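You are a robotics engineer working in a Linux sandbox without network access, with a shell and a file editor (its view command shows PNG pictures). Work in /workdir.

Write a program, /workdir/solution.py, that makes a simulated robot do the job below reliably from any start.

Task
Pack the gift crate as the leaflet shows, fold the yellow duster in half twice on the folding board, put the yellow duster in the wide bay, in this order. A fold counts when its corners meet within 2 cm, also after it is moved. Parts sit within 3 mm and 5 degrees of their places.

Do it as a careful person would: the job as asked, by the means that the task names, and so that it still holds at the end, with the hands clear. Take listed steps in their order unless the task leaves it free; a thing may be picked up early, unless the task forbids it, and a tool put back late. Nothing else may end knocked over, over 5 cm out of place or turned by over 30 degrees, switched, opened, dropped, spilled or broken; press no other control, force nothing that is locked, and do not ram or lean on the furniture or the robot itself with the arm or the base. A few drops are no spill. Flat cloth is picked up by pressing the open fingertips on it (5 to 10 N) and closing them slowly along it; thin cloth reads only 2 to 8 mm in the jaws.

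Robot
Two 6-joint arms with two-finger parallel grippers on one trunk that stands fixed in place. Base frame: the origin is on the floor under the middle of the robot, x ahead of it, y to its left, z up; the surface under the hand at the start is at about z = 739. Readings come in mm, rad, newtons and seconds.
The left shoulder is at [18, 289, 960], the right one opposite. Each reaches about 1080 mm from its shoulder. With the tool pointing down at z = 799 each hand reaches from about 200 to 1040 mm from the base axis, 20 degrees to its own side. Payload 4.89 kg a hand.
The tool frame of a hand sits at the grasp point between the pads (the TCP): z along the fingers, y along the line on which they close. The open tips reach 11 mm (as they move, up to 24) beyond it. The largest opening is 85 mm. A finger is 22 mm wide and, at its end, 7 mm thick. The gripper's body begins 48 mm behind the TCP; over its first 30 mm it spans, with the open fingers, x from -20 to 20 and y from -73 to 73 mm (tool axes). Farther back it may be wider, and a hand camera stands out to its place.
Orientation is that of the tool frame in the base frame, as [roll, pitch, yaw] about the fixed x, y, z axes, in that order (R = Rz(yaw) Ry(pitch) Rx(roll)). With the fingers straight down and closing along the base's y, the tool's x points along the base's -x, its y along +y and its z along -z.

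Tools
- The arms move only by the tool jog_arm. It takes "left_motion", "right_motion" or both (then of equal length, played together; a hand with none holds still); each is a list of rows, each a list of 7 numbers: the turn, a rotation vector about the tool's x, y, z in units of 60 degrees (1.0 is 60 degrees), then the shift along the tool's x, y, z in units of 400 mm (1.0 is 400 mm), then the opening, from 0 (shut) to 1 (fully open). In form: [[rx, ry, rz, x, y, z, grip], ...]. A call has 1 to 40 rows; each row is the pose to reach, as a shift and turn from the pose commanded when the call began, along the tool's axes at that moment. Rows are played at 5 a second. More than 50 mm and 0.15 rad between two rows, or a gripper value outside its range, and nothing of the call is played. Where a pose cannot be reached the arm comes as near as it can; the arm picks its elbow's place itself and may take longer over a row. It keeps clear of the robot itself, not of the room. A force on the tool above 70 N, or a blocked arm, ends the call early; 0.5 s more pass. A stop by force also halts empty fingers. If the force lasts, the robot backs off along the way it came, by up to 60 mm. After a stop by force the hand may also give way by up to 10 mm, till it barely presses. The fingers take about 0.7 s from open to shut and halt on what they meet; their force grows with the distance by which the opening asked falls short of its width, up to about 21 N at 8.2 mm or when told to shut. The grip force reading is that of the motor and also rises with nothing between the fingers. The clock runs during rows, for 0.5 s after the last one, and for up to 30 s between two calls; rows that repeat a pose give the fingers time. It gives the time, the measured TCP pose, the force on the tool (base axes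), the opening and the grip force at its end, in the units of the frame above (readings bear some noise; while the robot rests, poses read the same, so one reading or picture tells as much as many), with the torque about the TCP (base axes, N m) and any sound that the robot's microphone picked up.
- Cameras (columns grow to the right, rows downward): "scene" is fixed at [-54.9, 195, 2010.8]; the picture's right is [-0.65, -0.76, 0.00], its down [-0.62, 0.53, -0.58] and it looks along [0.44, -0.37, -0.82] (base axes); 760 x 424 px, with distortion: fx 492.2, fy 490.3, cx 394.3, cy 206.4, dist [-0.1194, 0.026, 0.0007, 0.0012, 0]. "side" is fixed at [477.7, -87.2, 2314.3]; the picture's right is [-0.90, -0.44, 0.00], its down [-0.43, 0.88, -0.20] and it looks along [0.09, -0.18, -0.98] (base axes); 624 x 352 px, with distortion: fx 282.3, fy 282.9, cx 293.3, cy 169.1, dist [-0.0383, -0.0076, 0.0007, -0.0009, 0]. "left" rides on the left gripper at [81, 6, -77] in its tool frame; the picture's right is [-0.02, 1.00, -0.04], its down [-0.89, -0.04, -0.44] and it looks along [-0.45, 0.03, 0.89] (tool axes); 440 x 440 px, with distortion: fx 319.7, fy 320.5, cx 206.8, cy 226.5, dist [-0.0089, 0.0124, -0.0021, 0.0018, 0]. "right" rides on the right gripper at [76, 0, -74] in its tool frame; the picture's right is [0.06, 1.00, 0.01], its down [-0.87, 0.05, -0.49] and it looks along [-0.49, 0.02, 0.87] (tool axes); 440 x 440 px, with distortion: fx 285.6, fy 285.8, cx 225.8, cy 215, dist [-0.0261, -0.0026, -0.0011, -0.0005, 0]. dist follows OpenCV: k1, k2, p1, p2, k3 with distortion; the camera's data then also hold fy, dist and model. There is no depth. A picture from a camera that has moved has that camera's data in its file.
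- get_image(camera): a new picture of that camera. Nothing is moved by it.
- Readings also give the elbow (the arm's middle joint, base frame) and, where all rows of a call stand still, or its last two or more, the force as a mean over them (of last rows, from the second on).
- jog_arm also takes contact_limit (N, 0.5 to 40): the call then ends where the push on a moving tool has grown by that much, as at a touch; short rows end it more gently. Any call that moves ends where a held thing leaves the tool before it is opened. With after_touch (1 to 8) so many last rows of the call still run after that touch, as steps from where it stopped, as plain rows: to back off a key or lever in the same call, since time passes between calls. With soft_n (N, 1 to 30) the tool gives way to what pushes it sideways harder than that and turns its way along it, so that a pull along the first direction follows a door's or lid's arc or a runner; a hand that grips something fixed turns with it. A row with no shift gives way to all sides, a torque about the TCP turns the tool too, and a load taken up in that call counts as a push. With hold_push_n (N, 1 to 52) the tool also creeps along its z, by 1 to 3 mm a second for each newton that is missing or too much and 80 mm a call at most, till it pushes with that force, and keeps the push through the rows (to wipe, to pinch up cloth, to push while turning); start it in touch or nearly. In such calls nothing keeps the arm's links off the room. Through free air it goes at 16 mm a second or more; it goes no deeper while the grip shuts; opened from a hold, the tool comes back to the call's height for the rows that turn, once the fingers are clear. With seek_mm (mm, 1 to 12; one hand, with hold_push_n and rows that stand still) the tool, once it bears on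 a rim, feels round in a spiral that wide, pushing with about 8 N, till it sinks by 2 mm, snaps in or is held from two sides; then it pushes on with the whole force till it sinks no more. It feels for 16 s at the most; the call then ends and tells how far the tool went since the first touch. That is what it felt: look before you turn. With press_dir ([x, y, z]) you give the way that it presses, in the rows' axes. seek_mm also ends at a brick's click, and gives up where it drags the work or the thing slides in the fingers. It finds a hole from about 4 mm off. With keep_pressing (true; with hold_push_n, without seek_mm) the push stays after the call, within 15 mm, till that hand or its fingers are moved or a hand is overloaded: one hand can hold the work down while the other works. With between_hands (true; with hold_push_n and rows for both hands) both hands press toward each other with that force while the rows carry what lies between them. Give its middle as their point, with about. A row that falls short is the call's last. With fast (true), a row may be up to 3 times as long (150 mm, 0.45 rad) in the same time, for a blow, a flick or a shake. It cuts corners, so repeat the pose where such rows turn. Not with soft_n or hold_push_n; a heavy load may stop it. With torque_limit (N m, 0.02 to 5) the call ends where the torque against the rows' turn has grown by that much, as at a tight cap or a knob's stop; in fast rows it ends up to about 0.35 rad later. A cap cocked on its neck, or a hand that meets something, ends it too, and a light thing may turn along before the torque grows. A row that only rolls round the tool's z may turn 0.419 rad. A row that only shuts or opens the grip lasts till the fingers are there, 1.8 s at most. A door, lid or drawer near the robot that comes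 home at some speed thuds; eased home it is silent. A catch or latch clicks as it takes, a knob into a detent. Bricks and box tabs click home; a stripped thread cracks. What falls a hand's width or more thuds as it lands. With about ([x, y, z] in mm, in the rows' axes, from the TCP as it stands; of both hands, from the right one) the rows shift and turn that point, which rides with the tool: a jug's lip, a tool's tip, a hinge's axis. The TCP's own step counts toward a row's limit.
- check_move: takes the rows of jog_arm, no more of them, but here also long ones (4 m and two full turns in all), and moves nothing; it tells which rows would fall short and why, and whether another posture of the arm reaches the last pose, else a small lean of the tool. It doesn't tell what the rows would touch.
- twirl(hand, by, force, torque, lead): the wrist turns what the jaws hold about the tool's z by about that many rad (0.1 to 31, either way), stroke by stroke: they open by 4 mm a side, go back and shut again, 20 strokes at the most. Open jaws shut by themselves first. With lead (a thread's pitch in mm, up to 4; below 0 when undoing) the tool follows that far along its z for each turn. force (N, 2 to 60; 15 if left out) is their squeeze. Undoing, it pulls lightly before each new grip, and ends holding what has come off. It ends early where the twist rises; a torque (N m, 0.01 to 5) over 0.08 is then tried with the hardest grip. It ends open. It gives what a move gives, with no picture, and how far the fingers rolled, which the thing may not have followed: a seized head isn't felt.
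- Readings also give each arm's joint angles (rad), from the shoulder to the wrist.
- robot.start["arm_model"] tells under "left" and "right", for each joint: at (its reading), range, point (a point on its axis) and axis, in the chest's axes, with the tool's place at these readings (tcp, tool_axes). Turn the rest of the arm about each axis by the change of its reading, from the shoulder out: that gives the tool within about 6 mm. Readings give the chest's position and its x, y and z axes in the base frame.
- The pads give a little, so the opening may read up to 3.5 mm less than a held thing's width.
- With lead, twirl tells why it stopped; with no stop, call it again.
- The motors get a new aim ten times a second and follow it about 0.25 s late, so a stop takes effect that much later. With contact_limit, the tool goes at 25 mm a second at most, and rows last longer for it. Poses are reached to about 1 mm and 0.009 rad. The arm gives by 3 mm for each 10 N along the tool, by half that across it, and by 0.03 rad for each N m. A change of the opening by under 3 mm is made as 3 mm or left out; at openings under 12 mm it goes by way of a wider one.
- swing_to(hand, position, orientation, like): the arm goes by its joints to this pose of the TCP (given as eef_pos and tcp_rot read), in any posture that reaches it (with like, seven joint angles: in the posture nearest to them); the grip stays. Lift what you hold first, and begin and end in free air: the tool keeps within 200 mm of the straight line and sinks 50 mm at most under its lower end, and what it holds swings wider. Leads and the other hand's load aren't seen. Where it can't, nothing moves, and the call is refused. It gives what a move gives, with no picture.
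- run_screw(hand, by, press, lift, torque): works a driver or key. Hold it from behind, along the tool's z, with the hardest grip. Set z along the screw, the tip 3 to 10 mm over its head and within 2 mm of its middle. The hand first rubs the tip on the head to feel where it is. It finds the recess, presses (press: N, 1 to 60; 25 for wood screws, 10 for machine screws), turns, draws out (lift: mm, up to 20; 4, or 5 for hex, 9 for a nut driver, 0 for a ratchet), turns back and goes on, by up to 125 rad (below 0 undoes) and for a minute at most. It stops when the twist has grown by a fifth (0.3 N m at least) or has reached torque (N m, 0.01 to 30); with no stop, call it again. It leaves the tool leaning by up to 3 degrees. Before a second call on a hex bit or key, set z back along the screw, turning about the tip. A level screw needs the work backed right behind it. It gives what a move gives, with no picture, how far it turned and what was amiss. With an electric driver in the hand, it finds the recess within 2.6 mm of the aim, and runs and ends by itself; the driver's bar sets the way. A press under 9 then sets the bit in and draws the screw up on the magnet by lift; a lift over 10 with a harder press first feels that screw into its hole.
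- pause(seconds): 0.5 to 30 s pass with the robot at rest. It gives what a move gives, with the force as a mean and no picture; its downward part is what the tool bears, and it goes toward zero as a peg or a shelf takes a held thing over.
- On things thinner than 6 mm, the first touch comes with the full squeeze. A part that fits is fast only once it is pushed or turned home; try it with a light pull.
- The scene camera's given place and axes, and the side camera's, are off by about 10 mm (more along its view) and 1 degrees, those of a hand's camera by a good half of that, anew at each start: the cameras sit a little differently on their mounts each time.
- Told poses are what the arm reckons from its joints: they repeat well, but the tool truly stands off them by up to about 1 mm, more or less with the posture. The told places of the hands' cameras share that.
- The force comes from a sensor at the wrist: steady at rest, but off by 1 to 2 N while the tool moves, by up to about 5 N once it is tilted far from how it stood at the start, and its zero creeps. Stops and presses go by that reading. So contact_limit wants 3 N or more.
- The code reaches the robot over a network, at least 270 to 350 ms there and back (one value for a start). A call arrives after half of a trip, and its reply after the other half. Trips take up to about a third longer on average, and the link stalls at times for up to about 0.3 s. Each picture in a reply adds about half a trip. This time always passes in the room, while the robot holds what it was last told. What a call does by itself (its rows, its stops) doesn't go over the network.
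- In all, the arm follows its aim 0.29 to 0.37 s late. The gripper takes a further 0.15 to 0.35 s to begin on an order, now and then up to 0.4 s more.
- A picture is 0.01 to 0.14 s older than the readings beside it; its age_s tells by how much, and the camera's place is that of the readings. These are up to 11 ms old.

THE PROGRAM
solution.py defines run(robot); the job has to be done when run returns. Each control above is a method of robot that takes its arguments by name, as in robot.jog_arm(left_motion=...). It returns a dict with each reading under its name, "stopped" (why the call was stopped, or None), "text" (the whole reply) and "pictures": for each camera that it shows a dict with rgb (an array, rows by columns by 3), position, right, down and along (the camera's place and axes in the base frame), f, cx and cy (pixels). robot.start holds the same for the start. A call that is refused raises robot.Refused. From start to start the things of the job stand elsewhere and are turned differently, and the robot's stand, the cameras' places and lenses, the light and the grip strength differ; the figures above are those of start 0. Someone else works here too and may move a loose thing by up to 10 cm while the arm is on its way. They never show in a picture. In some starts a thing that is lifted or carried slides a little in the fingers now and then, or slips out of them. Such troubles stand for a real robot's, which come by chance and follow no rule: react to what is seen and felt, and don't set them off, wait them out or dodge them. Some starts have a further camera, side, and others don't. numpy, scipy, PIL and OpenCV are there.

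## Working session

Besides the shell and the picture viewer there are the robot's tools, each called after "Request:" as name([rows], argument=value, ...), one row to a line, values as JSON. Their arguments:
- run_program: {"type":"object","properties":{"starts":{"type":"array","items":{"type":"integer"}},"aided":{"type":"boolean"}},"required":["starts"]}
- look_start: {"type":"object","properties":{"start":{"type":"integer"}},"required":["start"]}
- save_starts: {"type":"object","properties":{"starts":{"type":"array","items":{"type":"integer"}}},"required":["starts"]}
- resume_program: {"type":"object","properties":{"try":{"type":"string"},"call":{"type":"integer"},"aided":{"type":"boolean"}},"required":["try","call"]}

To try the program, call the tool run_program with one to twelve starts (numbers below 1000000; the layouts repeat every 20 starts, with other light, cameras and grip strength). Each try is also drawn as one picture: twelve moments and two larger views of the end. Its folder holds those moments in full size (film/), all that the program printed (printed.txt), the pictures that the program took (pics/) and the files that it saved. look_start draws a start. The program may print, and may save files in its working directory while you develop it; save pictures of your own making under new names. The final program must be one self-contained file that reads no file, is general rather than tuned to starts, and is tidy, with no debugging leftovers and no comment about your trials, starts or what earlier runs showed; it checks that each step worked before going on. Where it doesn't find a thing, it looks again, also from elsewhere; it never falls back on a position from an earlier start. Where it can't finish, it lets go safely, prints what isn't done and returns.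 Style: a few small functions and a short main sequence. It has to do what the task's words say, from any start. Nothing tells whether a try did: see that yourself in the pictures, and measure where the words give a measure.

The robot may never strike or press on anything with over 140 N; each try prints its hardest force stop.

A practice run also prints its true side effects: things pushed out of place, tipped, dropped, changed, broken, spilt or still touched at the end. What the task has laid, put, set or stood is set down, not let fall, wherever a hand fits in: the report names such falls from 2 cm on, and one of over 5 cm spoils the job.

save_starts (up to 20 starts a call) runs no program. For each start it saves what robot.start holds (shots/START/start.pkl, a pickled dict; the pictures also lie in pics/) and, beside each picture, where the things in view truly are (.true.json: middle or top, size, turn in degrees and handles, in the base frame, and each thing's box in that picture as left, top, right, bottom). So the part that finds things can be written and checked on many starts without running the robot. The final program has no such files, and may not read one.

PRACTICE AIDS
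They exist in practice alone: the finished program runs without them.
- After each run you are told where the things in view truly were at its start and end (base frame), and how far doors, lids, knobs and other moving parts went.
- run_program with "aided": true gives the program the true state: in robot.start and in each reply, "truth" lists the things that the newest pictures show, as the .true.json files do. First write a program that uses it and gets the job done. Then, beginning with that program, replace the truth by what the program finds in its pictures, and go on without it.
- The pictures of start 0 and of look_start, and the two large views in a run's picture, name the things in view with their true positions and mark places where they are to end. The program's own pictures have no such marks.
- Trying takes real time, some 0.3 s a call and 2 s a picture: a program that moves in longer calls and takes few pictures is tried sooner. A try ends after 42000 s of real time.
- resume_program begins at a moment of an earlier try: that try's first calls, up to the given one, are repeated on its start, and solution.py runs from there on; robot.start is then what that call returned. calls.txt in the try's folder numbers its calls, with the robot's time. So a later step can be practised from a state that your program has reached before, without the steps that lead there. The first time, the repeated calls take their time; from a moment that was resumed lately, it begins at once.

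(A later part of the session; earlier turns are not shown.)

View /workdir/v/a.png

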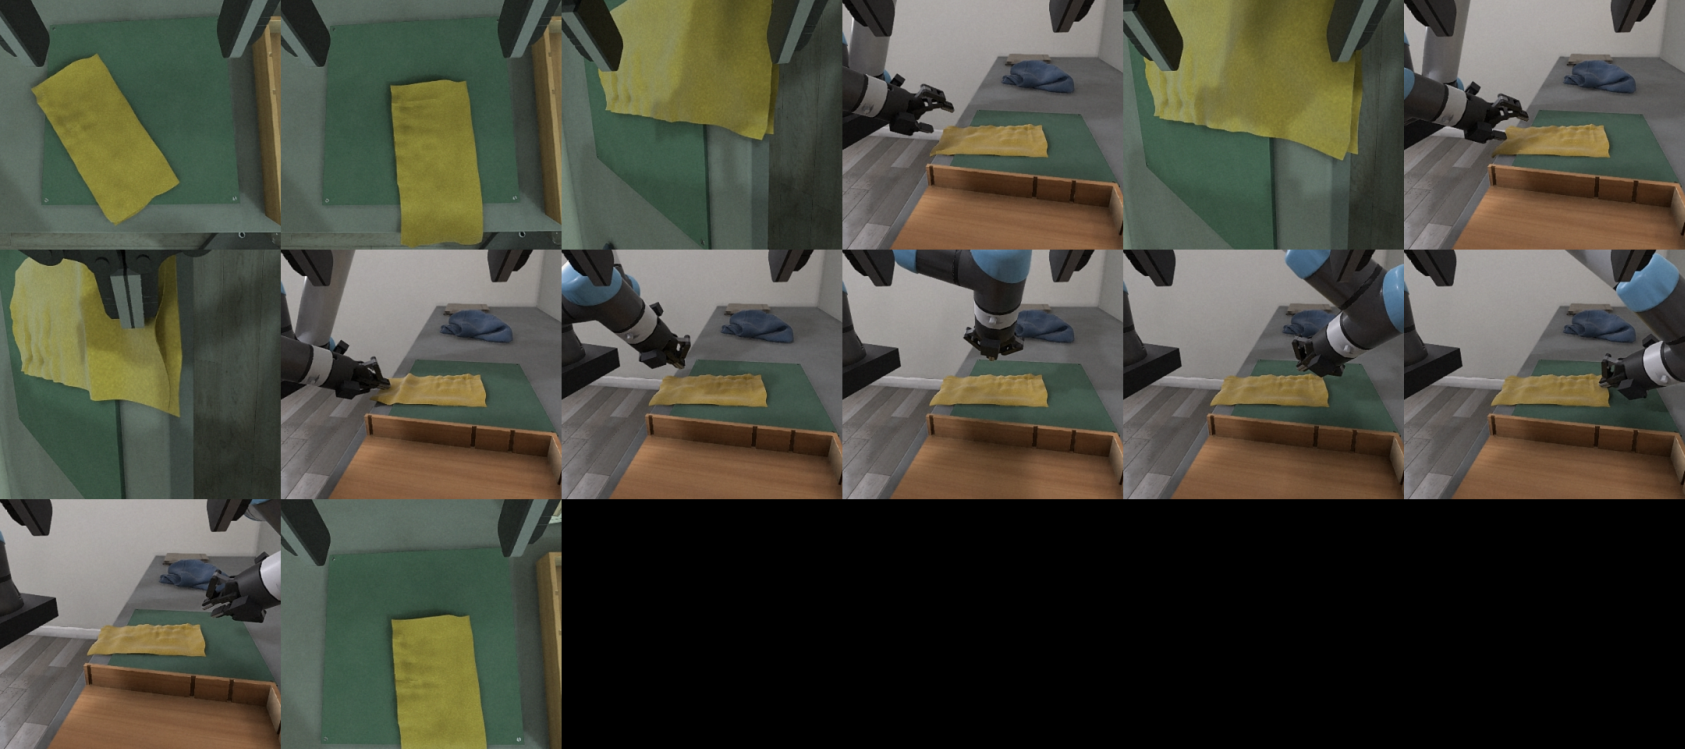

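```bash
cd /workdir && wc -l src/*.py debug.py && cat src/a_core.py
```

```text
  330 src/a_core.py
   52 src/b_calib.py
  109 src/c_vision.py
  213 src/d_things.py
  117 src/e_bench.py
  353 src/f_pack.py
   62 src/g_clothsee.py
  222 src/h_cloth.py
   84 debug.py
 1542 total
"""Pack the gift crate by its leaflet, fold the yellow duster twice and lay it in the wide bay.

Lengths are in mm and angles in rad, in the robot's base frame unless a name says otherwise.
"""
import itertools

import cv2
import numpy as np
from scipy import ndimage
from scipy.optimize import least_squares
from scipy.spatial.transform import Rotation

UP = np.array([0.0, 0.0, 1.0])
DEG = np.pi / 180
FULL_OPENING = 85.0
SLOW, BRISK = 45.0, 80.0  # mm a row


class Failed(Exception):
    """A step could not be done."""


# ---------------------------------------------------------------- geometry

def unit(v):
    return v / np.maximum(np.linalg.norm(v, axis=-1, keepdims=True), 1e-9)


def wrap(angle, period=2 * np.pi):
    return (angle + period / 2) % period - period / 2


def heading(angle):
    return np.array([np.cos(angle), np.sin(angle), 0.0])


def bearing(v):
    return np.arctan2(v[1], v[0])


def turn(vector):
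    return cv2.Rodrigues(np.asarray(vector, float))[0]


def turn_vector(matrix):
    return Rotation.from_matrix(matrix).as_rotvec()


class Pose:
    """A frame: calling it takes points from its own axes into its parent's."""

    def __init__(self, p, R=None):
        self.p = np.array(p, float)
        self.R = np.eye(3) if R is None else R

    def __call__(self, points):
        return np.asarray(points, float) @ self.R.T + self.p

    def __matmul__(self, other):
        return Pose(self(other.p), self.R @ other.R)

    def __add__(self, shift):
        return Pose(self.p + shift, self.R)

    def local(self, points):
        return (np.asarray(points, float) - self.p) @ self.R

    def inverse(self):
        return Pose(-self.p @ self.R, self.R.T)

    @property
    def yaw(self):
        return bearing(self.R[:, 0])


def level(p, yaw=0.0):
    """An upright frame."""
    return Pose(p, turn(UP * yaw))


def tool(p, yaw=0.0, pitch=0.0):
    """Fingers down with the camera behind them as seen along yaw; pitch tips them forward."""
    return Pose(p, turn(UP * yaw) @ turn([0, -pitch, 0]) @ np.diag([-1.0, 1.0, -1.0]))


def tip_reach(opening):
    """How far the fingertips stand beyond the TCP."""
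    return np.interp(opening, [0, 17, 34, 51, 68, 85], [23.8, 23.8, 22.7, 20.4, 16.4, 10.5])


def lattice(xs, ys, zs):
    return np.array(list(itertools.product(xs, ys, zs)), float)


def sheet(xs, ys, z=0.0):
    """A level grid of points, indexed by x and then y."""
    return np.stack(np.meshgrid(xs, ys, [z], indexing="ij"), -1)[:, :, 0].astype(float)


def finger_blocks(opening):
    """The corners of convex blocks that make up the two fingers, in tool axes."""
    inner, tip = opening / 2, tip_reach(opening)
    levels = [(11, inner, inner + 7, tip), (11, inner, inner + 10, tip - 20), (11, inner, inner + 14, tip - 37),
              (19, inner, inner + 30, tip - 45), (20, 0, max(inner + 30, 62), -80)]
    return [np.vstack([lattice([-x, 0, x], [side * y0, side * y1], [z]) for x, y0, y1, z in pair])
            for side in (1, -1) for pair in zip(levels, levels[1:])]


PALM = lattice([-32, 32], [-40, 40], [-80, -66])
CAMERA_AND_PLUG = np.vstack([lattice([60, 85, 112], [-25, 0, 25], [-105, -68]), lattice([-58], [-20, 20], [-72])])


def hand_points(opening):
    """Points all over the outside of the hand, in tool axes."""
    blocks = finger_blocks(opening)
    return np.vstack(blocks + [(block[:6] + block[6:]) / 2 for block in blocks] + [PALM, CAMERA_AND_PLUG])


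def beyond(a, b):
    """The signed distance from a corner, given those from its two faces."""
    return np.hypot(np.maximum(a, 0), np.maximum(b, 0)) + np.minimum(np.maximum(a, b), 0)


class Box:
    """An obstacle between two corners, given in a frame; its upright edges may be rounded."""

    def __init__(self, frame, low, high, radius=0.0):
        self.frame, self.low, self.high, self.radius = frame, np.array(low, float), np.array(high, float), radius

    def distance(self, points):
        q = self.frame.local(points)
        x, y, z = np.moveaxis(np.maximum(self.low - q, q - self.high), -1, 0)
        return beyond(beyond(x + self.radius, y + self.radius) - self.radius, z)

    def corners(self):
        return self.frame(lattice(*zip(self.low, self.high)))

    def hides(self, points, eye):
        q = self.frame.local(points)
        ray = self.frame.local(eye) - q + 1e-9
        a, b = (self.low + 0.3 - q) / ray, (self.high - 0.3 - q) / ray
        return np.maximum(np.minimum(a, b).max(-1), 0) < np.minimum(np.maximum(a, b).min(-1), 1)


# ---------------------------------------------------------------- cameras

class Picture:
    """A picture and its camera. The owner's mount_error corrects the camera's told place."""

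    def __init__(self, data, owner=None):
        self.rgb = np.ascontiguousarray(data["rgb"], np.uint8)
        u, _, vt = np.linalg.svd(np.array([data["right"], data["down"], data["along"]], float).T)
        self.told = Pose(data["position"], u @ vt)
        self.owner = owner
        self.focal = np.array([data["f"], data.get("fy", data["f"])], float)
        self.centre = np.array([data["cx"], data["cy"]], float)
        self.dist = np.array(data.get("dist", np.zeros(5)), float)
        self.tone = np.log(cv2.GaussianBlur(self.rgb.astype(np.float32), (0, 0), 0.6) + 12)
        self.clear = np.pad(np.ones(np.subtract(self.rgb.shape[:2], 6), np.float32), 3)
        for block in finger_blocks(owner.width + 4) + [PALM] + owner.load if owner else []:
            self.hide(owner.pose(block), margin=9)

    @property
    def pose(self):
        return self.told @ self.owner.mount_error if self.owner else self.told

    def pixels(self, points):
        q = self.pose.local(points)
        depth = np.maximum(q[..., 2], 1e-3)
        x, y = np.clip(q[..., 0] / depth, -1.4, 1.4), np.clip(q[..., 1] / depth, -1.4, 1.4)
        k1, k2, p1, p2, k3 = self.dist
        r = x * x + y * y
        gain = 1 + r * (k1 + r * (k2 + r * k3))
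        bent = [x * gain + 2 * p1 * x * y + p2 * (r + 2 * x * x),
                y * gain + 2 * p2 * x * y + p1 * (r + 2 * y * y)]
        return np.stack(bent, -1) * self.focal + self.centre

    def hide(self, corners, margin=3):
        """Leave out the part of the picture that a convex body covers."""
        hull = cv2.convexHull(self.pixels(corners).round().astype(np.int32))
        cv2.fillConvexPoly(self.clear, hull, 0)
        cv2.polylines(self.clear, [hull], True, 0, 2 * margin)

    def sights(self, pixels):
        """Lines of sight through pixels, in the camera's axes."""
        bent = (np.asarray(pixels, float).reshape(-1, 1, 2) - self.centre) / self.focal
        flat = cv2.undistortPoints(bent, np.eye(3), self.dist).reshape(-1, 2)
        return unit(np.column_stack([flat, np.ones(len(flat))]))

    def on_level(self, pixels, z):
        pose = self.pose
        rays = self.sights(pixels) @ pose.R.T
        return pose.p + rays * (z - pose.p[2]) / np.minimum(rays[:, 2:], -1e-3)

    def at(self, pixels):
        """Log colours at a grid of pixels, and which of them are in clear view."""
        pixels = pixels.astype(np.float32)
        return (cv2.remap(self.tone, pixels, None, cv2.INTER_LINEAR, borderMode=cv2.BORDER_REPLICATE),
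                cv2.remap(self.clear, pixels, None, cv2.INTER_NEAREST) > 0)

    def sample(self, points):
        return self.at(self.pixels(points))


# ---------------------------------------------------------------- arms

class Arm:
    UPPER, FORE, SIDESTEP, WRIST, HAND = 426.0, 392.0, 134.0, 100.0, 242.0

    def __init__(self, robot, name):
        self.robot, self.name = robot, name
        self.side = 1 if name == "left" else -1
        start = robot.start
        self.base = np.add(start["chest position"], start["arm_model"][name]["point"][0])
        self.rest = tool(self.base + [300, self.side * 60, 100])
        self.read(start)
        self.opening = min(self.width, FULL_OPENING)
        self.mount_error = Pose(np.zeros(3))
        self.grey = np.zeros(3)
        self.load = []  # convex blocks of what it holds, in tool axes
        self.picture = Picture(start["pictures"][name], self)
        self.mount = self.pose.inverse() @ self.picture.told

    def read(self, reply):
        key = self.name + "_"
        self.pose = Pose(reply[key + "eef_pos"], Rotation.from_euler("xyz", reply[key + "tcp_rot"]).as_matrix())
        self.width = reply[key + "width"]
        self.force = np.array(reply[key + "wrist_force"], float)
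        self.torque = 1000 * np.array(reply[key + "torque"], float)
        self.reply = reply

    def look(self):
        self.picture = Picture(self.robot.get_image(camera=self.name)["pictures"][self.name], self)
        return self.picture

    def posture(self, pose):
        """For a tool pose: the corners of the arm from the elbow on, its stretch and the hand's roll."""
        wrist = pose([0, 0, -self.HAND])
        out = wrist - self.base
        swing = bearing(out) + self.side * np.arcsin(min(1.0, self.SIDESTEP / np.hypot(*out[:2])))
        left = heading(swing + np.pi / 2)
        ahead = unit(np.cross(pose.R[:, 2], left))
        knuckle = wrist - self.WRIST * ahead
        end = knuckle + self.side * self.SIDESTEP * left
        stretch = np.linalg.norm(end - self.base)
        along = (stretch ** 2 + self.UPPER ** 2 - self.FORE ** 2) / (2 * stretch)
        line = (end - self.base) / stretch
        elbow = self.base + along * line + np.sqrt(max(self.UPPER ** 2 - along ** 2, 0)) * np.cross(line, left)
        roll = np.arctan2(-ahead @ pose.R[:, 1], -ahead @ pose.R[:, 0])
        corners = [elbow, end, end + self.side * 15 * left, knuckle, knuckle - 15 * ahead, wrist,
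                   pose([0, 0, -self.HAND - 15]), pose([0, 0, -115])]
        return np.array(corners), stretch, roll

    def reaches(self, pose, slack=0):
        _, stretch, roll = self.posture(pose)
        return 160 < stretch < 800 + 8 * slack and abs(roll) < 2.92 + 0.08 * slack

    def spheres(self, pose):
        """Centres of spheres of 45 mm radius that cover the arm from the elbow to the gripper's body."""
        corners = self.posture(pose)[0]
        return np.concatenate([np.linspace(a, b, 2 + int(np.linalg.norm(b - a) / 35))
                               for a, b in zip(corners, corners[1:])])

    def coordinates(self, pose):
        """Place, lean and yaw, with the yaw counted the way the wrist can roll."""
        axis = np.cross(-UP, pose.R[:, 2])
        lean = unit(axis) * np.arctan2(np.linalg.norm(axis), -pose.R[2, 2])
        yaw = bearing(-(turn(-lean) @ pose.R)[:, 0])
        near = bearing(pose.p - self.base) + self.posture(pose)[2]
        return np.r_[pose.p, lean[:2], near + wrap(yaw - near)]

    def steps(self, start, goal, step):
        """How many rows the way takes, at so many mm a row."""
        way = self.coordinates(goal) - self.coordinates(start)
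        swing = 0.13 if step <= SLOW else 0.3
        return max(1, int(np.ceil(max(np.linalg.norm(way[:3]) / step, np.linalg.norm(way[3:]) / swing))))

    def line(self, start, goal, count):
        way = np.linspace(self.coordinates(start), self.coordinates(goal), count + 1)[1:]
        return [Pose(c[:3], turn([c[3], c[4], 0]) @ tool(c[:3], c[5]).R) for c in way]

    def rows(self, poses, openings):
        steps = [self.pose.inverse() @ pose for pose in poses]
        return [[*map(float, turn_vector(s.R) / (60 * DEG)), *map(float, s.p / 400), float(w / FULL_OPENING)]
                for s, w in zip(steps, openings)]

    def play(self, poses, opening=None, **options):
        return play({self: poses}, opening, **options)

    def move(self, *goals, **options):
        return move({self: goals}, **options)

    def viewpoint(self, target, distance, yaw, slant):
        """The tool pose that shows the target clear of the fingers, seen at a slant from the vertical."""
        sight = self.mount.R @ unit(np.array([0, -0.18, 1]))
        pose = tool(target, yaw, slant - np.arctan2(-sight[0], sight[2]))
        return pose + -pose.R @ (self.mount.p + distance * sight)


def play(paths, opening=None, **options):
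    """Run one arm or both through their poses. Returns why they stopped early, or None."""
    total, done = len(next(iter(paths.values()))), 0
    openings = {arm: np.broadcast_to(arm.opening if opening is None else opening, total) for arm in paths}
    while done < total:
        end = done + 1
        while end < min(total, done + 40) and all(np.trace(arm.pose.R.T @ paths[arm][end].R) > -0.6 for arm in paths):
            end += 1
        rows = {arm.name + "_motion": arm.rows(paths[arm][done:end], openings[arm][done:end]) for arm in paths}
        reply = next(iter(paths)).robot.jog_arm(**rows, **options)
        for arm, poses in paths.items():
            arm.read(reply)
            arm.opening = openings[arm][end - 1]
        if reply["stopped"]:
            return reply["stopped"]
        if any(np.linalg.norm(arm.pose.p - poses[end - 1].p) > 12 for arm, poses in paths.items()):
            return "the arm fell short"
        done = end
    return None


def move(goals, opening=None, step=SLOW, **options):
    """Move one arm or both, in step, along straight lines through their goals."""
    paths = {arm: [arm.pose] for arm in goals}
    for stage in zip(*goals.values()):
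        count = max(arm.steps(paths[arm][-1], goal, step) for arm, goal in zip(goals, stage))
        for arm, goal in zip(goals, stage):
            paths[arm] += arm.line(paths[arm][-1], goal, count)
    if step > SLOW:
        options["fast"] = True
    return play({arm: poses[1:] for arm, poses in paths.items()}, opening, **options)
```

```bash
cd /workdir && cat src/g_clothsee.py src/h_cloth.py
```

```text
# ---------------------------------------------------------------- seeing the duster

TABLE_FRONT = -195.0  # in table axes
FIRM_HALF = BOARD_HALF - 13  # a fingertip chatters on the board's very edge


def toward(degrees):
    return heading(degrees * DEG)[:2]


class Cloth:
    """The duster's outline from above, in table axes, with the tightest box round it and its corners."""

    def __init__(self, picture, table, hidden=()):
        points = sheet(np.arange(-260, 260), np.arange(-260, 300), BOARD_TOP + 3)
        tone, clear = picture.sample(table(points))
        red, blue = np.moveaxis(chroma(cv2.GaussianBlur(tone, (0, 0), 1) - picture.owner.grey), -1, 0)
        yellow = clear & (red > 0.02) & (blue < -0.25)
        for box in hidden:
            yellow &= ~box.hides(table(points), picture.pose.p)
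        labels, count = ndimage.label(ndimage.binary_opening(yellow, iterations=2))
        on_board = np.abs(points[..., :2]).max(-1) < BOARD_HALF
        sizes = ndimage.sum(on_board, labels, np.arange(1, count + 1))
        if not count or sizes.max() < 3000:
            raise Failed("the duster is not to be seen on the folding board")
        self.mask = ndimage.binary_fill_holes(labels == 1 + sizes.argmax())
        self.points, self.depth = points[..., :2], ndimage.distance_transform_edt(self.mask)
        self.area, self.centre = self.mask.sum(), self.points[self.mask].mean(0)
        trace = max(cv2.findContours(np.uint8(self.mask), cv2.RETR_EXTERNAL, cv2.CHAIN_APPROX_NONE)[0], key=len)
        self.outline = ndimage.gaussian_filter1d(self.points[trace[:, 0, 1], trace[:, 0, 0]], 2, axis=0, mode="wrap")
        middle, size, angle = cv2.minAreaRect(np.float32(self.outline))
        self.middle, self.yaw = np.array(middle), 10 + wrap(angle - 10, 90)
        self.size = np.roll(size, round((angle - self.yaw) / 90))
        self.fill = self.area / self.size.prod()
        self.corners = np.array([self.tip(self.yaw + angle) for angle in (45, 135, 225, 315)])
        self.sides = np.linalg.norm(self.corners - np.roll(self.corners, -1, 0), axis=1)
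        self.bulge = self.area / max(cv2.contourArea(np.float32(self.corners)), 1)

    def tip(self, direction):
        """The point that juts out most that way."""
        jut = self.outline - (np.roll(self.outline, 20, 0) + np.roll(self.outline, -20, 0)) / 2
        return self.outline[((self.outline + 1.5 * jut) @ toward(direction)).argmax()]

    def along_edge(self, corner, distance, direction):
        """Of the outline's points at this distance from a corner, the one that lies farthest that way."""
        miss = np.abs(np.linalg.norm(self.outline - corner, axis=1) - distance)
        return self.outline[(self.outline @ toward(direction) - 20 * miss).argmax()]

    def foothold(self, target, yaw=0, bite=0, margin=9):
        """The place nearest to the target where both fingertips stand well on the cloth and on the board."""
        firm = (self.depth >= margin) & (np.abs(self.points).max(-1) < FIRM_HALF)
        finger = np.round(toward(yaw + 90) * bite / 2).astype(int)
        places = self.points[firm & np.roll(firm, finger, (0, 1)) & np.roll(firm, -finger, (0, 1))]
        return places[np.linalg.norm(places - target, axis=1).argmin()]

    def midline(self, direction):
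        """The ends of the line that halves the cloth and runs about that way."""
        middles = (self.corners + np.roll(self.corners, -1, 0)) / 2
        first = (unit(middles - np.roll(middles, 2, 0)) @ toward(direction)).argmax()
        return middles[first], middles[first - 2]


# ---------------------------------------------------------------- handling cloth

def see_duster(bench, place=(0, 0)):
    bench.park(bench.right)
    bench.left.move(bench.left.pose, opening=FULL_OPENING)
    return Cloth(bench.view(bench.left, [*place, 0], 400, 0, 0), bench.table, [bench.crate.bulk()])


def over_board(bench, place, height=0, yaw=0):
    """An upright frame this high over the folding board; the place and the yaw, in degrees, are in table axes."""
    return bench.table @ level([*place, BOARD_TOP + height], yaw * DEG)


def fingertips(pitch):
    """The tool's pose with its shut fingertips standing on the origin, tipped forward by so many degrees."""
    pose = tool([0, 0, 0], 0, pitch * DEG)
    return pose + -pose.R @ [np.clip(pitch / 2, -8, 8), 0, tip_reach(0)]


def steady_pitch(bench, places):
    """An upright hand chatters when it presses close to its own shoulder, so there it leans away from it."""
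    farthest = np.linalg.norm(np.array(places) - bench.table.local(bench.left.base)[:2], axis=1).max()
    return np.interp(farthest, [680, 870], [-33, 0])


def tip_load(arm):
    """The upward force on the fingertips, and by how much the one on the tool's +y side bears more than the other."""
    torque = arm.torque - np.cross(arm.pose.R[:, 2] * tip_reach(arm.opening), arm.force)
    return np.array([arm.force[2], torque @ np.cross(arm.pose.R[:, 1], UP) / (arm.opening / 2 + 4)])


def press(grips, push):
    """Set the fingertips down and load them evenly, to about this many newtons a hand."""
    move({arm: [pose + 8 * UP] * 4 for arm, pose in grips.items()}, step=20)
    free = {arm: tip_load(arm) for arm in grips}
    goals = {arm: pose + UP * (tip_reach(arm.opening) - tip_reach(0) + 1 - 0.25 * push) for arm, pose in grips.items()}
    for _ in range(8):
        move({arm: [pose] * 4 for arm, pose in goals.items()}, step=5)
        lack = {arm: ([push, 0] + free[arm] - tip_load(arm)) * [1, arm.opening > 20] for arm in grips}
        if all((np.abs(v) < [1.5 + 0.12 * push, 1 + 0.15 * push]).all() for v in lack.values()):
            break
        for arm, (force, lean) in lack.items():
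            tip = arm.pose([0, 0, tip_reach(arm.opening)])
            roll = turn(np.cross(arm.pose.R[:, 1], UP) * np.clip(-0.022 * lean / push, -0.03, 0.03))
            goals[arm] = Pose(tip, roll) @ (arm.pose + -tip) + -UP * np.clip(0.33 * force, -4, 5)
    note("  load", _, *[(tip_load(arm) - free[arm]).round() for arm in grips])


def insist(goals, opening=None, step=12):
    """A move that goes on when a fold of the cloth drops off the fingers."""
    for _ in range(3):
        stopped = move(goals, opening, step)
        if not stopped or "left the tool" not in stopped:
            return


def approach(bench, arm, pose, opening):
    way = bench.route(arm, arm.pose, pose, 115 if bench.parked(arm) else 30)
    if way is None or arm.move(*way, opening=opening, step=BRISK + 0.01):
        raise Failed(f"the {arm.name} hand does not get to the duster")


def within_reach(arm, pose):
    """The pose, leant about its fingertips toward the arm's shoulder as far as is needed to get there."""
    tip = pose([0, 0, tip_reach(0)])
    for angle in np.arange(0, 56) * DEG:
        lean = turn(unit(np.cross(tip - arm.base, UP)) * angle)
        leant = Pose(tip + lean @ (pose.p - tip), lean @ pose.R)
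        if arm.reaches(leant):
            return leant
    raise Failed(f"the work lies out of the {arm.name} hand's reach")


def shut_along(arms):
    """Shut the fingers slowly, with their tips staying at one height."""
    for _ in range(3):
        start = max(arm.width for arm in arms)
        widths = np.linspace(start, 0, 2 + int(start / 8))[1:]
        paths = {arm: [arm.pose @ Pose([0, 0, tip_reach(start) - tip_reach(w)]) for w in widths] for arm in arms}
        if "left the tool" not in (play(paths, widths) or ""):
            return


def pinch(bench, hands, frame, bite, push):
    """Pinch up a ridge along the frame's x; hands gives each tool's pose in it. Tells whether all got some cloth."""
    grips = {arm: frame @ pose for arm, pose in hands.items()}
    for arm, pose in grips.items():
        approach(bench, arm, within_reach(arm, pose + 40 * UP), bite)
    press(grips, push)
    legs("pressed", grips)
    shut_along(hands)
    legs("shut", grips)
    insist({arm: [arm.pose + UP * (10 + 0.33 * push)] for arm in hands}, step=8)
    note("pinched", [arm.width for arm in hands])
    return all(arm.width > 0.4 for arm in hands)


def carry(hands, *frames, step=20):
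    """Move the hands as one. Tells whether they still hold the cloth."""
    goals = {arm: [within_reach(arm, frame @ pose) for frame in frames] for arm, pose in hands.items()}
    return not move(goals, step=step) and all(arm.width > 0.4 for arm in hands)


def let_go(hands, away):
    """Open the fingers a little and draw them up and away off the ridge."""
    insist({arm: [arm.pose] for arm in hands}, 18)
    insist({arm: [within_reach(arm, arm.pose + away + 24 * UP)] for arm in hands}, step=6)
    insist({arm: [within_reach(arm, arm.pose + 50 * UP)] for arm in hands}, step=20)


# ---------------------------------------------------------------- spreading the duster

def slide(bench, stages, opening, push):
    """Press the left fingertips on the cloth and slide it through stages of place and yaw."""
    arm, hand = bench.left, fingertips(steady_pitch(bench, [place for place, _ in stages]))
    start, *way = (over_board(bench, place, 0, yaw) @ hand for place, yaw in stages)
    approach(bench, arm, start + 38 * UP, opening)
    press({arm: start}, push)
    sunk = arm.pose.p - start.p
    for pose in way:
        insist({arm: [pose + sunk]})
    insist({arm: [arm.pose + 40 * UP]}, step=20)
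    return see_duster(bench, [0.35 * stages[-1][0][0] - 10, 0])


def pull(bench, cloth, place, *way):
    """Draw the cloth along a way by a place on its edge; press further in if it does not follow."""
    for margin in (12, 20, 28):
        start, before = cloth.foothold(place, margin=margin), cloth
        cloth = slide(bench, [(stop, 0) for stop in (start, *way)], 0, 6)
        if np.linalg.norm(cloth.centre - before.centre) > 0.15 * np.linalg.norm(way[-1] - start) - 10:
            break
    return cloth


def draw_out(bench, cloth):
    """Pull the heap by its left side toward the front, so that this edge trails out straight."""
    near_half = cloth.outline[cloth.outline[:, 0] < cloth.centre[0] + 10]
    cloth = pull(bench, cloth, near_half[(near_half @ toward(92)).argmax()], [-FIRM_HALF, 135])
    return pull(bench, cloth, cloth.along_edge(cloth.tip(135), 70, 60), [-FIRM_HALF, 140])


def quarter_turn(bench, cloth):
    """Bring the left edge round to the far side and pull it straight."""
    cloth = pull(bench, cloth, cloth.along_edge(cloth.tip(135), 175, 70), [100, 120], [135, 60], [125, -70])
    return pull(bench, cloth, cloth.tip(70), [125, 138])


def dangle(bench, cloth):
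    """Hold the far side and pay the rest out over the table's edge, where it falls open; then draw it back."""
    corner = cloth.tip(50)
    along = unit(cloth.along_edge(corner, 170, -20) - corner)
    yaw = bearing(along) / DEG + 90
    place = cloth.foothold(corner + 132 * along - 48 * toward(yaw), yaw, 88)
    return slide(bench, [(place, yaw), ([0, 25], 0), ([-FIRM_HALF, 25], -4), ([-60, 20], -4), ([55, 0], -2)], 80, 14)


def is_flat(cloth):
    return cloth.sides.min() > 0.925 * cloth.sides.max() > 215 and cloth.bulge < 1.056


def spread(bench, cloth):
    if cloth.area < 45000:
        cloth = draw_out(bench, cloth)
    for _ in range(6):
        cloth = dangle(bench, quarter_turn(bench, cloth))
        note("ROUND", *gaps())
        if is_flat(cloth):
            break
    return cloth


# ---------------------------------------------------------------- folding the duster

HANG = 155  # the height at which half of the duster hangs free


def drape(bench, hands, lifted, end):
    """Lift the cloth by its crease and draw it in over the table's edge, which lays its halves together."""
    way = ((TABLE_FRONT - 18, HANG), (TABLE_FRONT - 18, 70), (TABLE_FRONT + 5, 30), (TABLE_FRONT + 50, 16), (end, 12))
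    held = carry(hands, lifted)
    legs("hang", hands)
    held = held and carry(hands, *(over_board(bench, [x, 0], height, 90) for x, height in way), step=15)
    note("laid", held, *gaps())
    let_go(hands, bench.table.R @ [12, 0, 0])
    return see_duster(bench)


def first_fold(bench, cloth):
    left, right = cloth.midline(90)
    middle, half, yaw = (left + right) / 2, np.linalg.norm(left - right) / 2 - 18, bearing(left - right) / DEG
    hands = {arm: level([arm.side * half, 0, 0], (1 - arm.side) * 90 * DEG) @ fingertips(-25) for arm in bench.arms[::-1]}
    if pinch(bench, hands, over_board(bench, middle, 0, yaw), 44, 18):
        return drape(bench, hands, over_board(bench, middle, HANG, yaw), -10)
    let_go(hands, np.zeros(3))
    return see_duster(bench)


def second_fold(bench, cloth):
    far, near = cloth.midline(0)
    middle, yaw = (far + near) / 2, bearing(far - near) / DEG
    hands = {bench.left: fingertips(steady_pitch(bench, [middle]))}
    if pinch(bench, hands, over_board(bench, middle, 0, yaw), 56, 28):
        return drape(bench, hands, over_board(bench, middle, HANG, yaw), 90)
    let_go(hands, np.zeros(3))
    return see_duster(bench)


def put_away(bench, cloth):
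    far, near = cloth.midline(0)
    yaw, hands = bearing(far - near) / DEG, {bench.left: fingertips(0)}
    frame = over_board(bench, far - 12 * toward(yaw), 0, yaw + 90)
    if pinch(bench, hands, frame, 50, 20):
        bay = bench.crate.bay()
        carry(hands, frame + 190 * UP)
        legs("hang", hands)
        way = ((125, 190), (125, 140), (90, 135), (50, 110), (10, 75), (-30, 42), (-52, 18))
        held = carry(hands, *(bay @ Pose([0, y, z]) for y, z in way), step=15)
        note("laid", held, *gaps())
    let_go(hands, np.zeros(3))
```

```bash
cd /workdir && cat src/e_bench.py debug.py ex14.py ex15.py ex16.py mk.sh
```

```text
# ---------------------------------------------------------------- getting about

CRATE_AREA, RACK_AREA = [30, -285, 25], [104, -509, 35]  # where to look, in table axes
GOODS_AREA, LEAFLET_AREA = [-90, -530, 35], [300, -440, 95]


class Bench:
    """The two arms, and what is known about the table and the things on it."""

    def __init__(self, robot):
        self.robot = robot
        self.arms = self.left, self.right = Arm(robot, "left"), Arm(robot, "right")
        self.table = self.crate = None
        self.parts, self.packed = kit(), []

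    def other(self, arm):
        return self.right if arm is self.left else self.left

    def others(self, part):
        return [thing for thing in (self.crate, *self.parts) if thing is not part and thing.pose]

    def ahead(self, arm, point):
        """The direction from the arm's shoulder to a point, in degrees from the table's x."""
        return (bearing(point - arm.base) - self.table.yaw) / DEG

    def furniture(self):
        """The shelf beside the table, the wall behind it and the room that the leaflet may take."""
        return [Box(self.table, [65, -1500, -700], [600, -688, 1200]),
                Box(self.table, [490, -1500, -700], [900, 1500, 1200]),
                Box(self.table @ Pose([215, -285, 0], turn([0, 0.62, 0])), [0, -260, 0], [200, 260, 345])]

    def room(self, arm, pose):
        """How far the arm stays from the furniture."""
        spheres, hand = arm.spheres(pose), pose(hand_points(60))
        return min(min(box.distance(spheres).min() - 45, box.distance(hand).min() + 15) for box in self.furniture())

    def aloft(self, pose, height):
        """The pose, raised if need be till all of the hand is this high over the table."""
        return pose + UP * max(0, self.table.p[2] + height - pose(hand_points(0))[:, 2].min())

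    def route(self, arm, start, goal, height):
        """Stops on a way over the things on the table that keeps off the furniture, or None."""
        up, over = (within_reach(arm, self.aloft(pose, height)) for pose in (start, goal))
        front = self.table([-130, -330, height + 70])
        for detour in ([], [Pose(front, up.R)], [Pose(front, over.R)], [Pose(front, up.R), Pose(front, over.R)]):
            stops = [start, up, *detour, over, goal]
            poses = [pose for a, b in zip(stops, stops[1:]) for pose in arm.line(a, b, arm.steps(a, b, BRISK))]
            least = min(20, self.room(arm, start) - 2)
            if all(arm.reaches(pose, slack=1) and self.room(arm, pose) > least for pose in poses):
                return poses
        return None

    def travel(self, arm, goal, opening=None, height=115, step=BRISK):
        """Go to a pose in free air; the other arm makes way. Returns why the arm stopped early, or None."""
        poses = self.route(arm, arm.pose, goal, height)
        if poses is None:
            raise Failed(f"the {arm.name} arm has no free way")
        if self.crowded(arm, poses):
            self.park(self.other(arm))
        return arm.move(*poses, opening=opening, step=step + 0.01 * (step > SLOW))

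    def crowded(self, arm, poses):
        other = self.other(arm)
        theirs = np.vstack([other.spheres(other.pose), other.pose.p])
        ours = np.vstack([np.vstack([arm.spheres(pose), pose.p]) for pose in poses])
        return np.linalg.norm(ours[:, None] - theirs, axis=-1).min() < 200 and not self.parked(other)

    def parked(self, arm):
        return np.linalg.norm(arm.pose.p - arm.rest.p) < 20

    def park(self, arm):
        if not self.parked(arm):
            arm.move(*(self.route(arm, arm.pose, arm.rest, 130) or [self.aloft(arm.pose, 130)]), step=BRISK + 0.01)

    def view(self, arm, target, distance, yaw, slant, height=105):
        """A picture of a place given in table axes, from near the direction asked for, or None."""
        for more in (0, 8, 16, 24):
            pose = arm.viewpoint(self.table(target), distance, self.table.yaw + yaw * DEG, (slant + more) * DEG)
            pose = self.aloft(pose, height)
            if arm.reaches(pose) and self.room(arm, pose) > 35 and self.route(arm, arm.pose, pose, height):
                self.travel(arm, pose, None, height)
                return arm.look()
        return None

    def views(self, arm, target, directions):
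        pictures = [self.view(arm, target, *direction) for direction in directions]
        return [picture for picture in pictures if picture]


def find_table(bench):
    """Place the table by its folding board, seen from above; look further round if it isn't under the left hand."""
    arm, rough_z = bench.left, 740
    pictures = [arm.picture]
    places = [[550, 300, rough_z], [550, 500, rough_z], [650, 150, rough_z], [450, 350, rough_z]]
    for place in places:
        table, clearness = spot_board(pictures, rough_z)
        poses = [arm.viewpoint(table.p if clearness > 0.3 else place, 420, 0, slant * DEG) for slant in (0, 10, 20, 30)]
        pose = next(filter(arm.reaches, poses), poses[-1])
        if bench.crowded(arm, [pose]):
            bench.right.move(bench.right.pose + [350 - bench.right.pose.p[0], 0, 0])
        arm.move(pose, step=BRISK)
        pictures.append(arm.look())
        table, clearness = spot_board(pictures[-1:], rough_z)
        if clearness > 0.55:
            bench.table = fit_board(pictures, table)
            return pictures
    raise Failed("the folding board is not to be seen")


def circle_crate(bench, arm):
    """Pictures of the crate's part of the table from all round."""
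    ahead = bench.ahead(arm, bench.table(CRATE_AREA))
    return bench.views(arm, CRATE_AREA, [(330, ahead - 100, 10), (300, ahead - 60, 38), (400, ahead - 20, 5),
                                         (330, ahead + 20, 40), (280, ahead + 60, 30), (330, ahead + 100, 10),
                                         (380, 0, 0)])

# ---- development hooks
import json as _json, sys as _sys
np.set_printoptions(precision=2,suppress=True,linewidth=200)
LOG={'looks':[],'notes':[]}; STATE={}
def note(*a):
    b=STATE.get('bench'); t=max(x.reply['t'] for x in b.arms) if b else 0
    open('notes.txt','a').write(f'{t:.0f} '+' '.join(str(x) for x in a).replace('array','').replace('np.float64','')+'\n')
def _look(self):
    r=self.robot.get_image(camera=self.name); f=_sys._getframe(1); names=[]
    while f and len(names)<6: names.append(f.f_code.co_name); f=f.f_back
    b=STATE.get('bench')
    LOG['looks'].append({'arm':self.name,'width':self.width,'by':names,'tag':STATE.get('tag'),'truth':r.get('truth'),'t':self.reply['t'],
        'err':[self.mount_error.p.tolist(),self.mount_error.R.tolist()],'grey':list(map(float,self.grey)),'mount':[self.mount.p.tolist(),self.mount.R.tolist()],
        'table':[*b.table.p,b.table.yaw] if b and b.table else None})
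    _json.dump(LOG,open('log.json','w'))
    self.picture=Picture(r['pictures'][self.name],self); return self.picture
Arm.look=_look
_init=Bench.__init__
def _i(self,robot): _init(self,robot); STATE['bench']=self
Bench.__init__=_i
_play=play
def play(paths,opening=None,**o):
    s=_play(paths,opening,**o)
    for a,p in paths.items():
        e=a.pose.p-p[-1].p
        if (s and 'changed by' not in s) or (not s and np.linalg.norm(e)>7 and 'hold_push_n' not in o): note('!!',a.name,s,e,_sys._getframe(2).f_code.co_name,_sys._getframe(3).f_code.co_name)
    t=next(iter(paths)).reply['text']
    for l in t.split('\n'):
        if 'sound' in l or 'heard' in l or (s=='the arm fell short' and not l.startswith(('left_','right_','chest','t:','stops'))): note('>>',l[:260])
    return s
def true(name):
    for l in LOG['looks'][::-1]:
        T=[t for t in l['truth'] or [] if name in t['name']]
        if T: return T
def quick(robot):
    import pickle
    d=robot.get_image(camera='left')['pictures']['left']; q=pickle.load(open('/workdir/cal/quick.pkl','rb'))[round(d['f'],1),round(d['cx'],1)]
    class Rb:
        start=pickle.load(open(f'/workdir/shots/{q["s"]}/start.pkl','rb'))
        def __getattr__(s,n): return getattr(robot,n)
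    b=Bench(Rb()); r=robot.pause(seconds=.5); b.table=level(q['table'][:3],q['table'][3]); STATE['s']=q['s']; STATE['T']=q['T']
    for a in b.arms: a.read(r); a.opening=min(a.width,85); a.mount_error=Pose(*q['err'][a.name]); a.grey=q['grey'][a.name]
    c=[t for t in q['T'] if 'crate' in t['name']][0]; s=c['size'][0]/176; F=level([*c['centre'][:2],b.table.p[2]],(c['yaw']+90)*DEG)
    class C:
        bulk=lambda _:Box(F,[-158*s,-95*s,0],[158*s,95*s,50*s]); bay=lambda _:F@Pose([-56*s,0,5.5*s])
    b.crate=C(); return b
def corners():
    b=STATE['bench']; T=[t for t in max((a.reply for a in b.arms),key=lambda r:r['t']).get('truth') or [] if 'duster' in t['name']] or true('duster')
    return b.table.local(T[0]['own_corners'])
def snap(*arms):
    for a in arms: a.look()
    note('snap',corners().round().astype(int).tolist(),[a.width for a in arms])
def gaps():
    c=corners(); return [int(np.linalg.norm(c[i]-c[j])) for i,j in((0,1),(2,3),(1,2),(3,0),(0,2),(1,3))],c.round().astype(int).tolist()
def legs(t,arms):
    b=STATE['bench']; c=corners(); out=[]
    for a in arms:
        p=b.table.local(a.pose([0,0,24])); d=np.linalg.norm(c-p,axis=1); i=sorted(np.argsort(d)[:4//len(arms)]); out+=[a.name[0],{int(k):int(round(d[k])) for k in i},a.width,'F',int(a.force[2])]
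    note(t,*out,*([c.round().astype(int).tolist()] if 'hang' in t else []))
_see=see_duster
def see_duster(b,*a):
    c=_see(b,*a); note('  see',true('duster')[0]['lies_open'],c.size.round(),round(c.bulge,3),round(c.yaw),c.sides.round().astype(int)); return c
def _truth():
    b=STATE['bench']; r=max((a.reply for a in b.arms),key=lambda r:r['t']); l=LOG['looks'][-1]
    return (l['truth'] if l['t']>=r['t'] else r.get('truth')) or []
def _near(part,p):
    T=[t for t in _truth() if {'long divider':'long pale','short divider':'short dark'}.get(part.name,part.name) in t['name']]
    return min(T,key=lambda t:np.linalg.norm(t['centre']-p)) if T else None
def _off(part,F):
    h=(part.RIM if isinstance(part,Crate) else part.height)*part.scale/2; t=_near(part,F([0,0,h]))
    if not t: return 'unseen'
    return '(%.1f %.1f %.1f y%.0f t%d)'%(*(F.local(t['centre'])-[0,0,h]),wrap(t['yaw']-F.yaw/DEG,90)*(not isinstance(part,Round)),t['tilt'])
def err(part): return _off(part,part.pose)
def inhand(part,arm,grip): return _off(part,arm.pose@grip.inverse())
def seat_err(part):
    b=STATE['bench']; t=_near(b.crate,b.crate.pose.p)
    return _off(part,seat_of(b,part)+np.r_[t['centre'][:2]-b.crate.pose.p[:2],0]) if t else 'no crate'
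def guarded(f):
    def run(robot):
        try: f(robot)
        except Exception:
            import traceback; note("CRASH",[(f.name,f.lineno) for f in traceback.extract_tb(_sys.exc_info()[2])][1:],repr(_sys.exc_info()[1]))
    return run

@guarded
def run(robot):
    b=quick(robot); L,R=b.arms; s=STATE['s']
    c=spread(b,see_duster(b))
    c=first_fold(b,c); note('FOLD1',*gaps())
    far,near=c.midline(0); p=far+0.3*(near-far)
    c=slide(b,[(p,bearing(far-near)/DEG),([70,0],0)],80,14); note('SLID',*gaps())
    c=second_fold(b,c); note('FOLD2',*gaps())
    put_away(b,c); L.move(L.pose,opening=85); b.view(L,[-60,-285,0],300,0,0); note('BAY',*gaps())

def eye(b):
    R=b.right; p=R.viewpoint(b.table([-20,-20,30]),330,b.table.yaw+35*DEG,62*DEG); p=b.aloft(p,70)
    R.move(*b.route(R,R.pose,p,120),opening=85,step=BRISK+.01)
@guarded
def run(robot):
    b=quick(robot); L,R=b.arms
    c=see_duster(b); eye(b)
    fl,nl,nr,fr=c.corners
    P=nr+FRAC*(fr-nr); Q=nl+FRAC*(fl-nl); d=unit(Q-P); yaw=bearing(d)/DEG-90; n=np.linalg.norm(Q-P)
    hands={L:fingertips(steady_pitch(b,[P]))}
    pinch(b,hands,over_board(b,P+INSET*d,0,yaw),BITE,PUSH); note('p',*gaps()); snap(R)
    for s,h in PATH:
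        carry(hands,over_board(b,P+(s if s>0 else n+s)*d,h,yaw),step=10); note('p',s,h,L.width,*gaps()); snap(R)
    let_go(hands,np.zeros(3)); snap(R)
    c=see_duster(b); note('FOLD2',*gaps())

def eye(b):
    R=b.right; p=R.viewpoint(b.table([-110,-40,10]),560,b.table.yaw+100*DEG,60*DEG); p=b.aloft(p,70)
    R.move(*b.route(R,R.pose,p,120),opening=85,step=BRISK+.01)
def jaw(b,place,height,roll,w,yaw=0,pitch=40):
    "lower fingertip at place"
    return over_board(b,place,height,yaw)@Pose([0,0,0],turn([0,-roll*DEG,0]))@level([w/2,0,0],-90*DEG)@fingertips(-pitch)@Pose([0,0,tip_reach(0)-tip_reach(w)])
def take_edge(b,y):
    L=b.left; X=TABLE_FRONT-6
    approach(b,L,jaw(b,[X-35,y],25,45,75),75)
    L.move(jaw(b,[X-25,y],-45,45,75),step=20); L.move(jaw(b,[X,y],-45,45,75),step=10); snap(L,b.right)
    L.move(jaw(b,[X,y],-3,45,75),step=10); snap(L,b.right)
    W=np.linspace(75,0,9)[1:]; L.play([jaw(b,[X,y],-3,45,w) for w in W],W); L.play([L.pose]*3); snap(L,b.right); note('took',L.width,*gaps())
@guarded
def run(robot):
    b=quick(robot); L,R=b.arms
    c=see_duster(b); l,r=c.midline(90)
    c=pull(b,c,r,[-60,-80],[-147,-10]); note('turned',*gaps())
    far,near=c.midline(20); d=unit(far-near)
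    c=slide(b,[(near+80*d,bearing(d)/DEG),([-143,-40],-3)],70,12); note('placed',*gaps())
    far,near=c.midline(0); note(far,near); eye(b)
    take_edge(b,near[1]); X=TABLE_FRONT-6; P=np.array([X,near[1]]); Q=far-[X-near[0],0]
    for s,h,roll in ((.2,55,20),(.5,78,-10),(.78,55,-35),(1,14,-40)):
        L.move(jaw(b,P+s*(Q-P),h,roll,0),step=10); note('p',s,L.width,*gaps()); snap(R)
    L.move(L.pose,opening=20); L.move(L.pose@Pose([0,0,-35]),step=8); L.move(L.pose+50*UP); snap(R)
    c=see_duster(b); note('FOLD2',*gaps())
# sh mk.sh ex15.py 'A=1;B=2'
(cat src/*.py debug.py $1; echo "$2") > solution.py; python3 -c "import solution"
```

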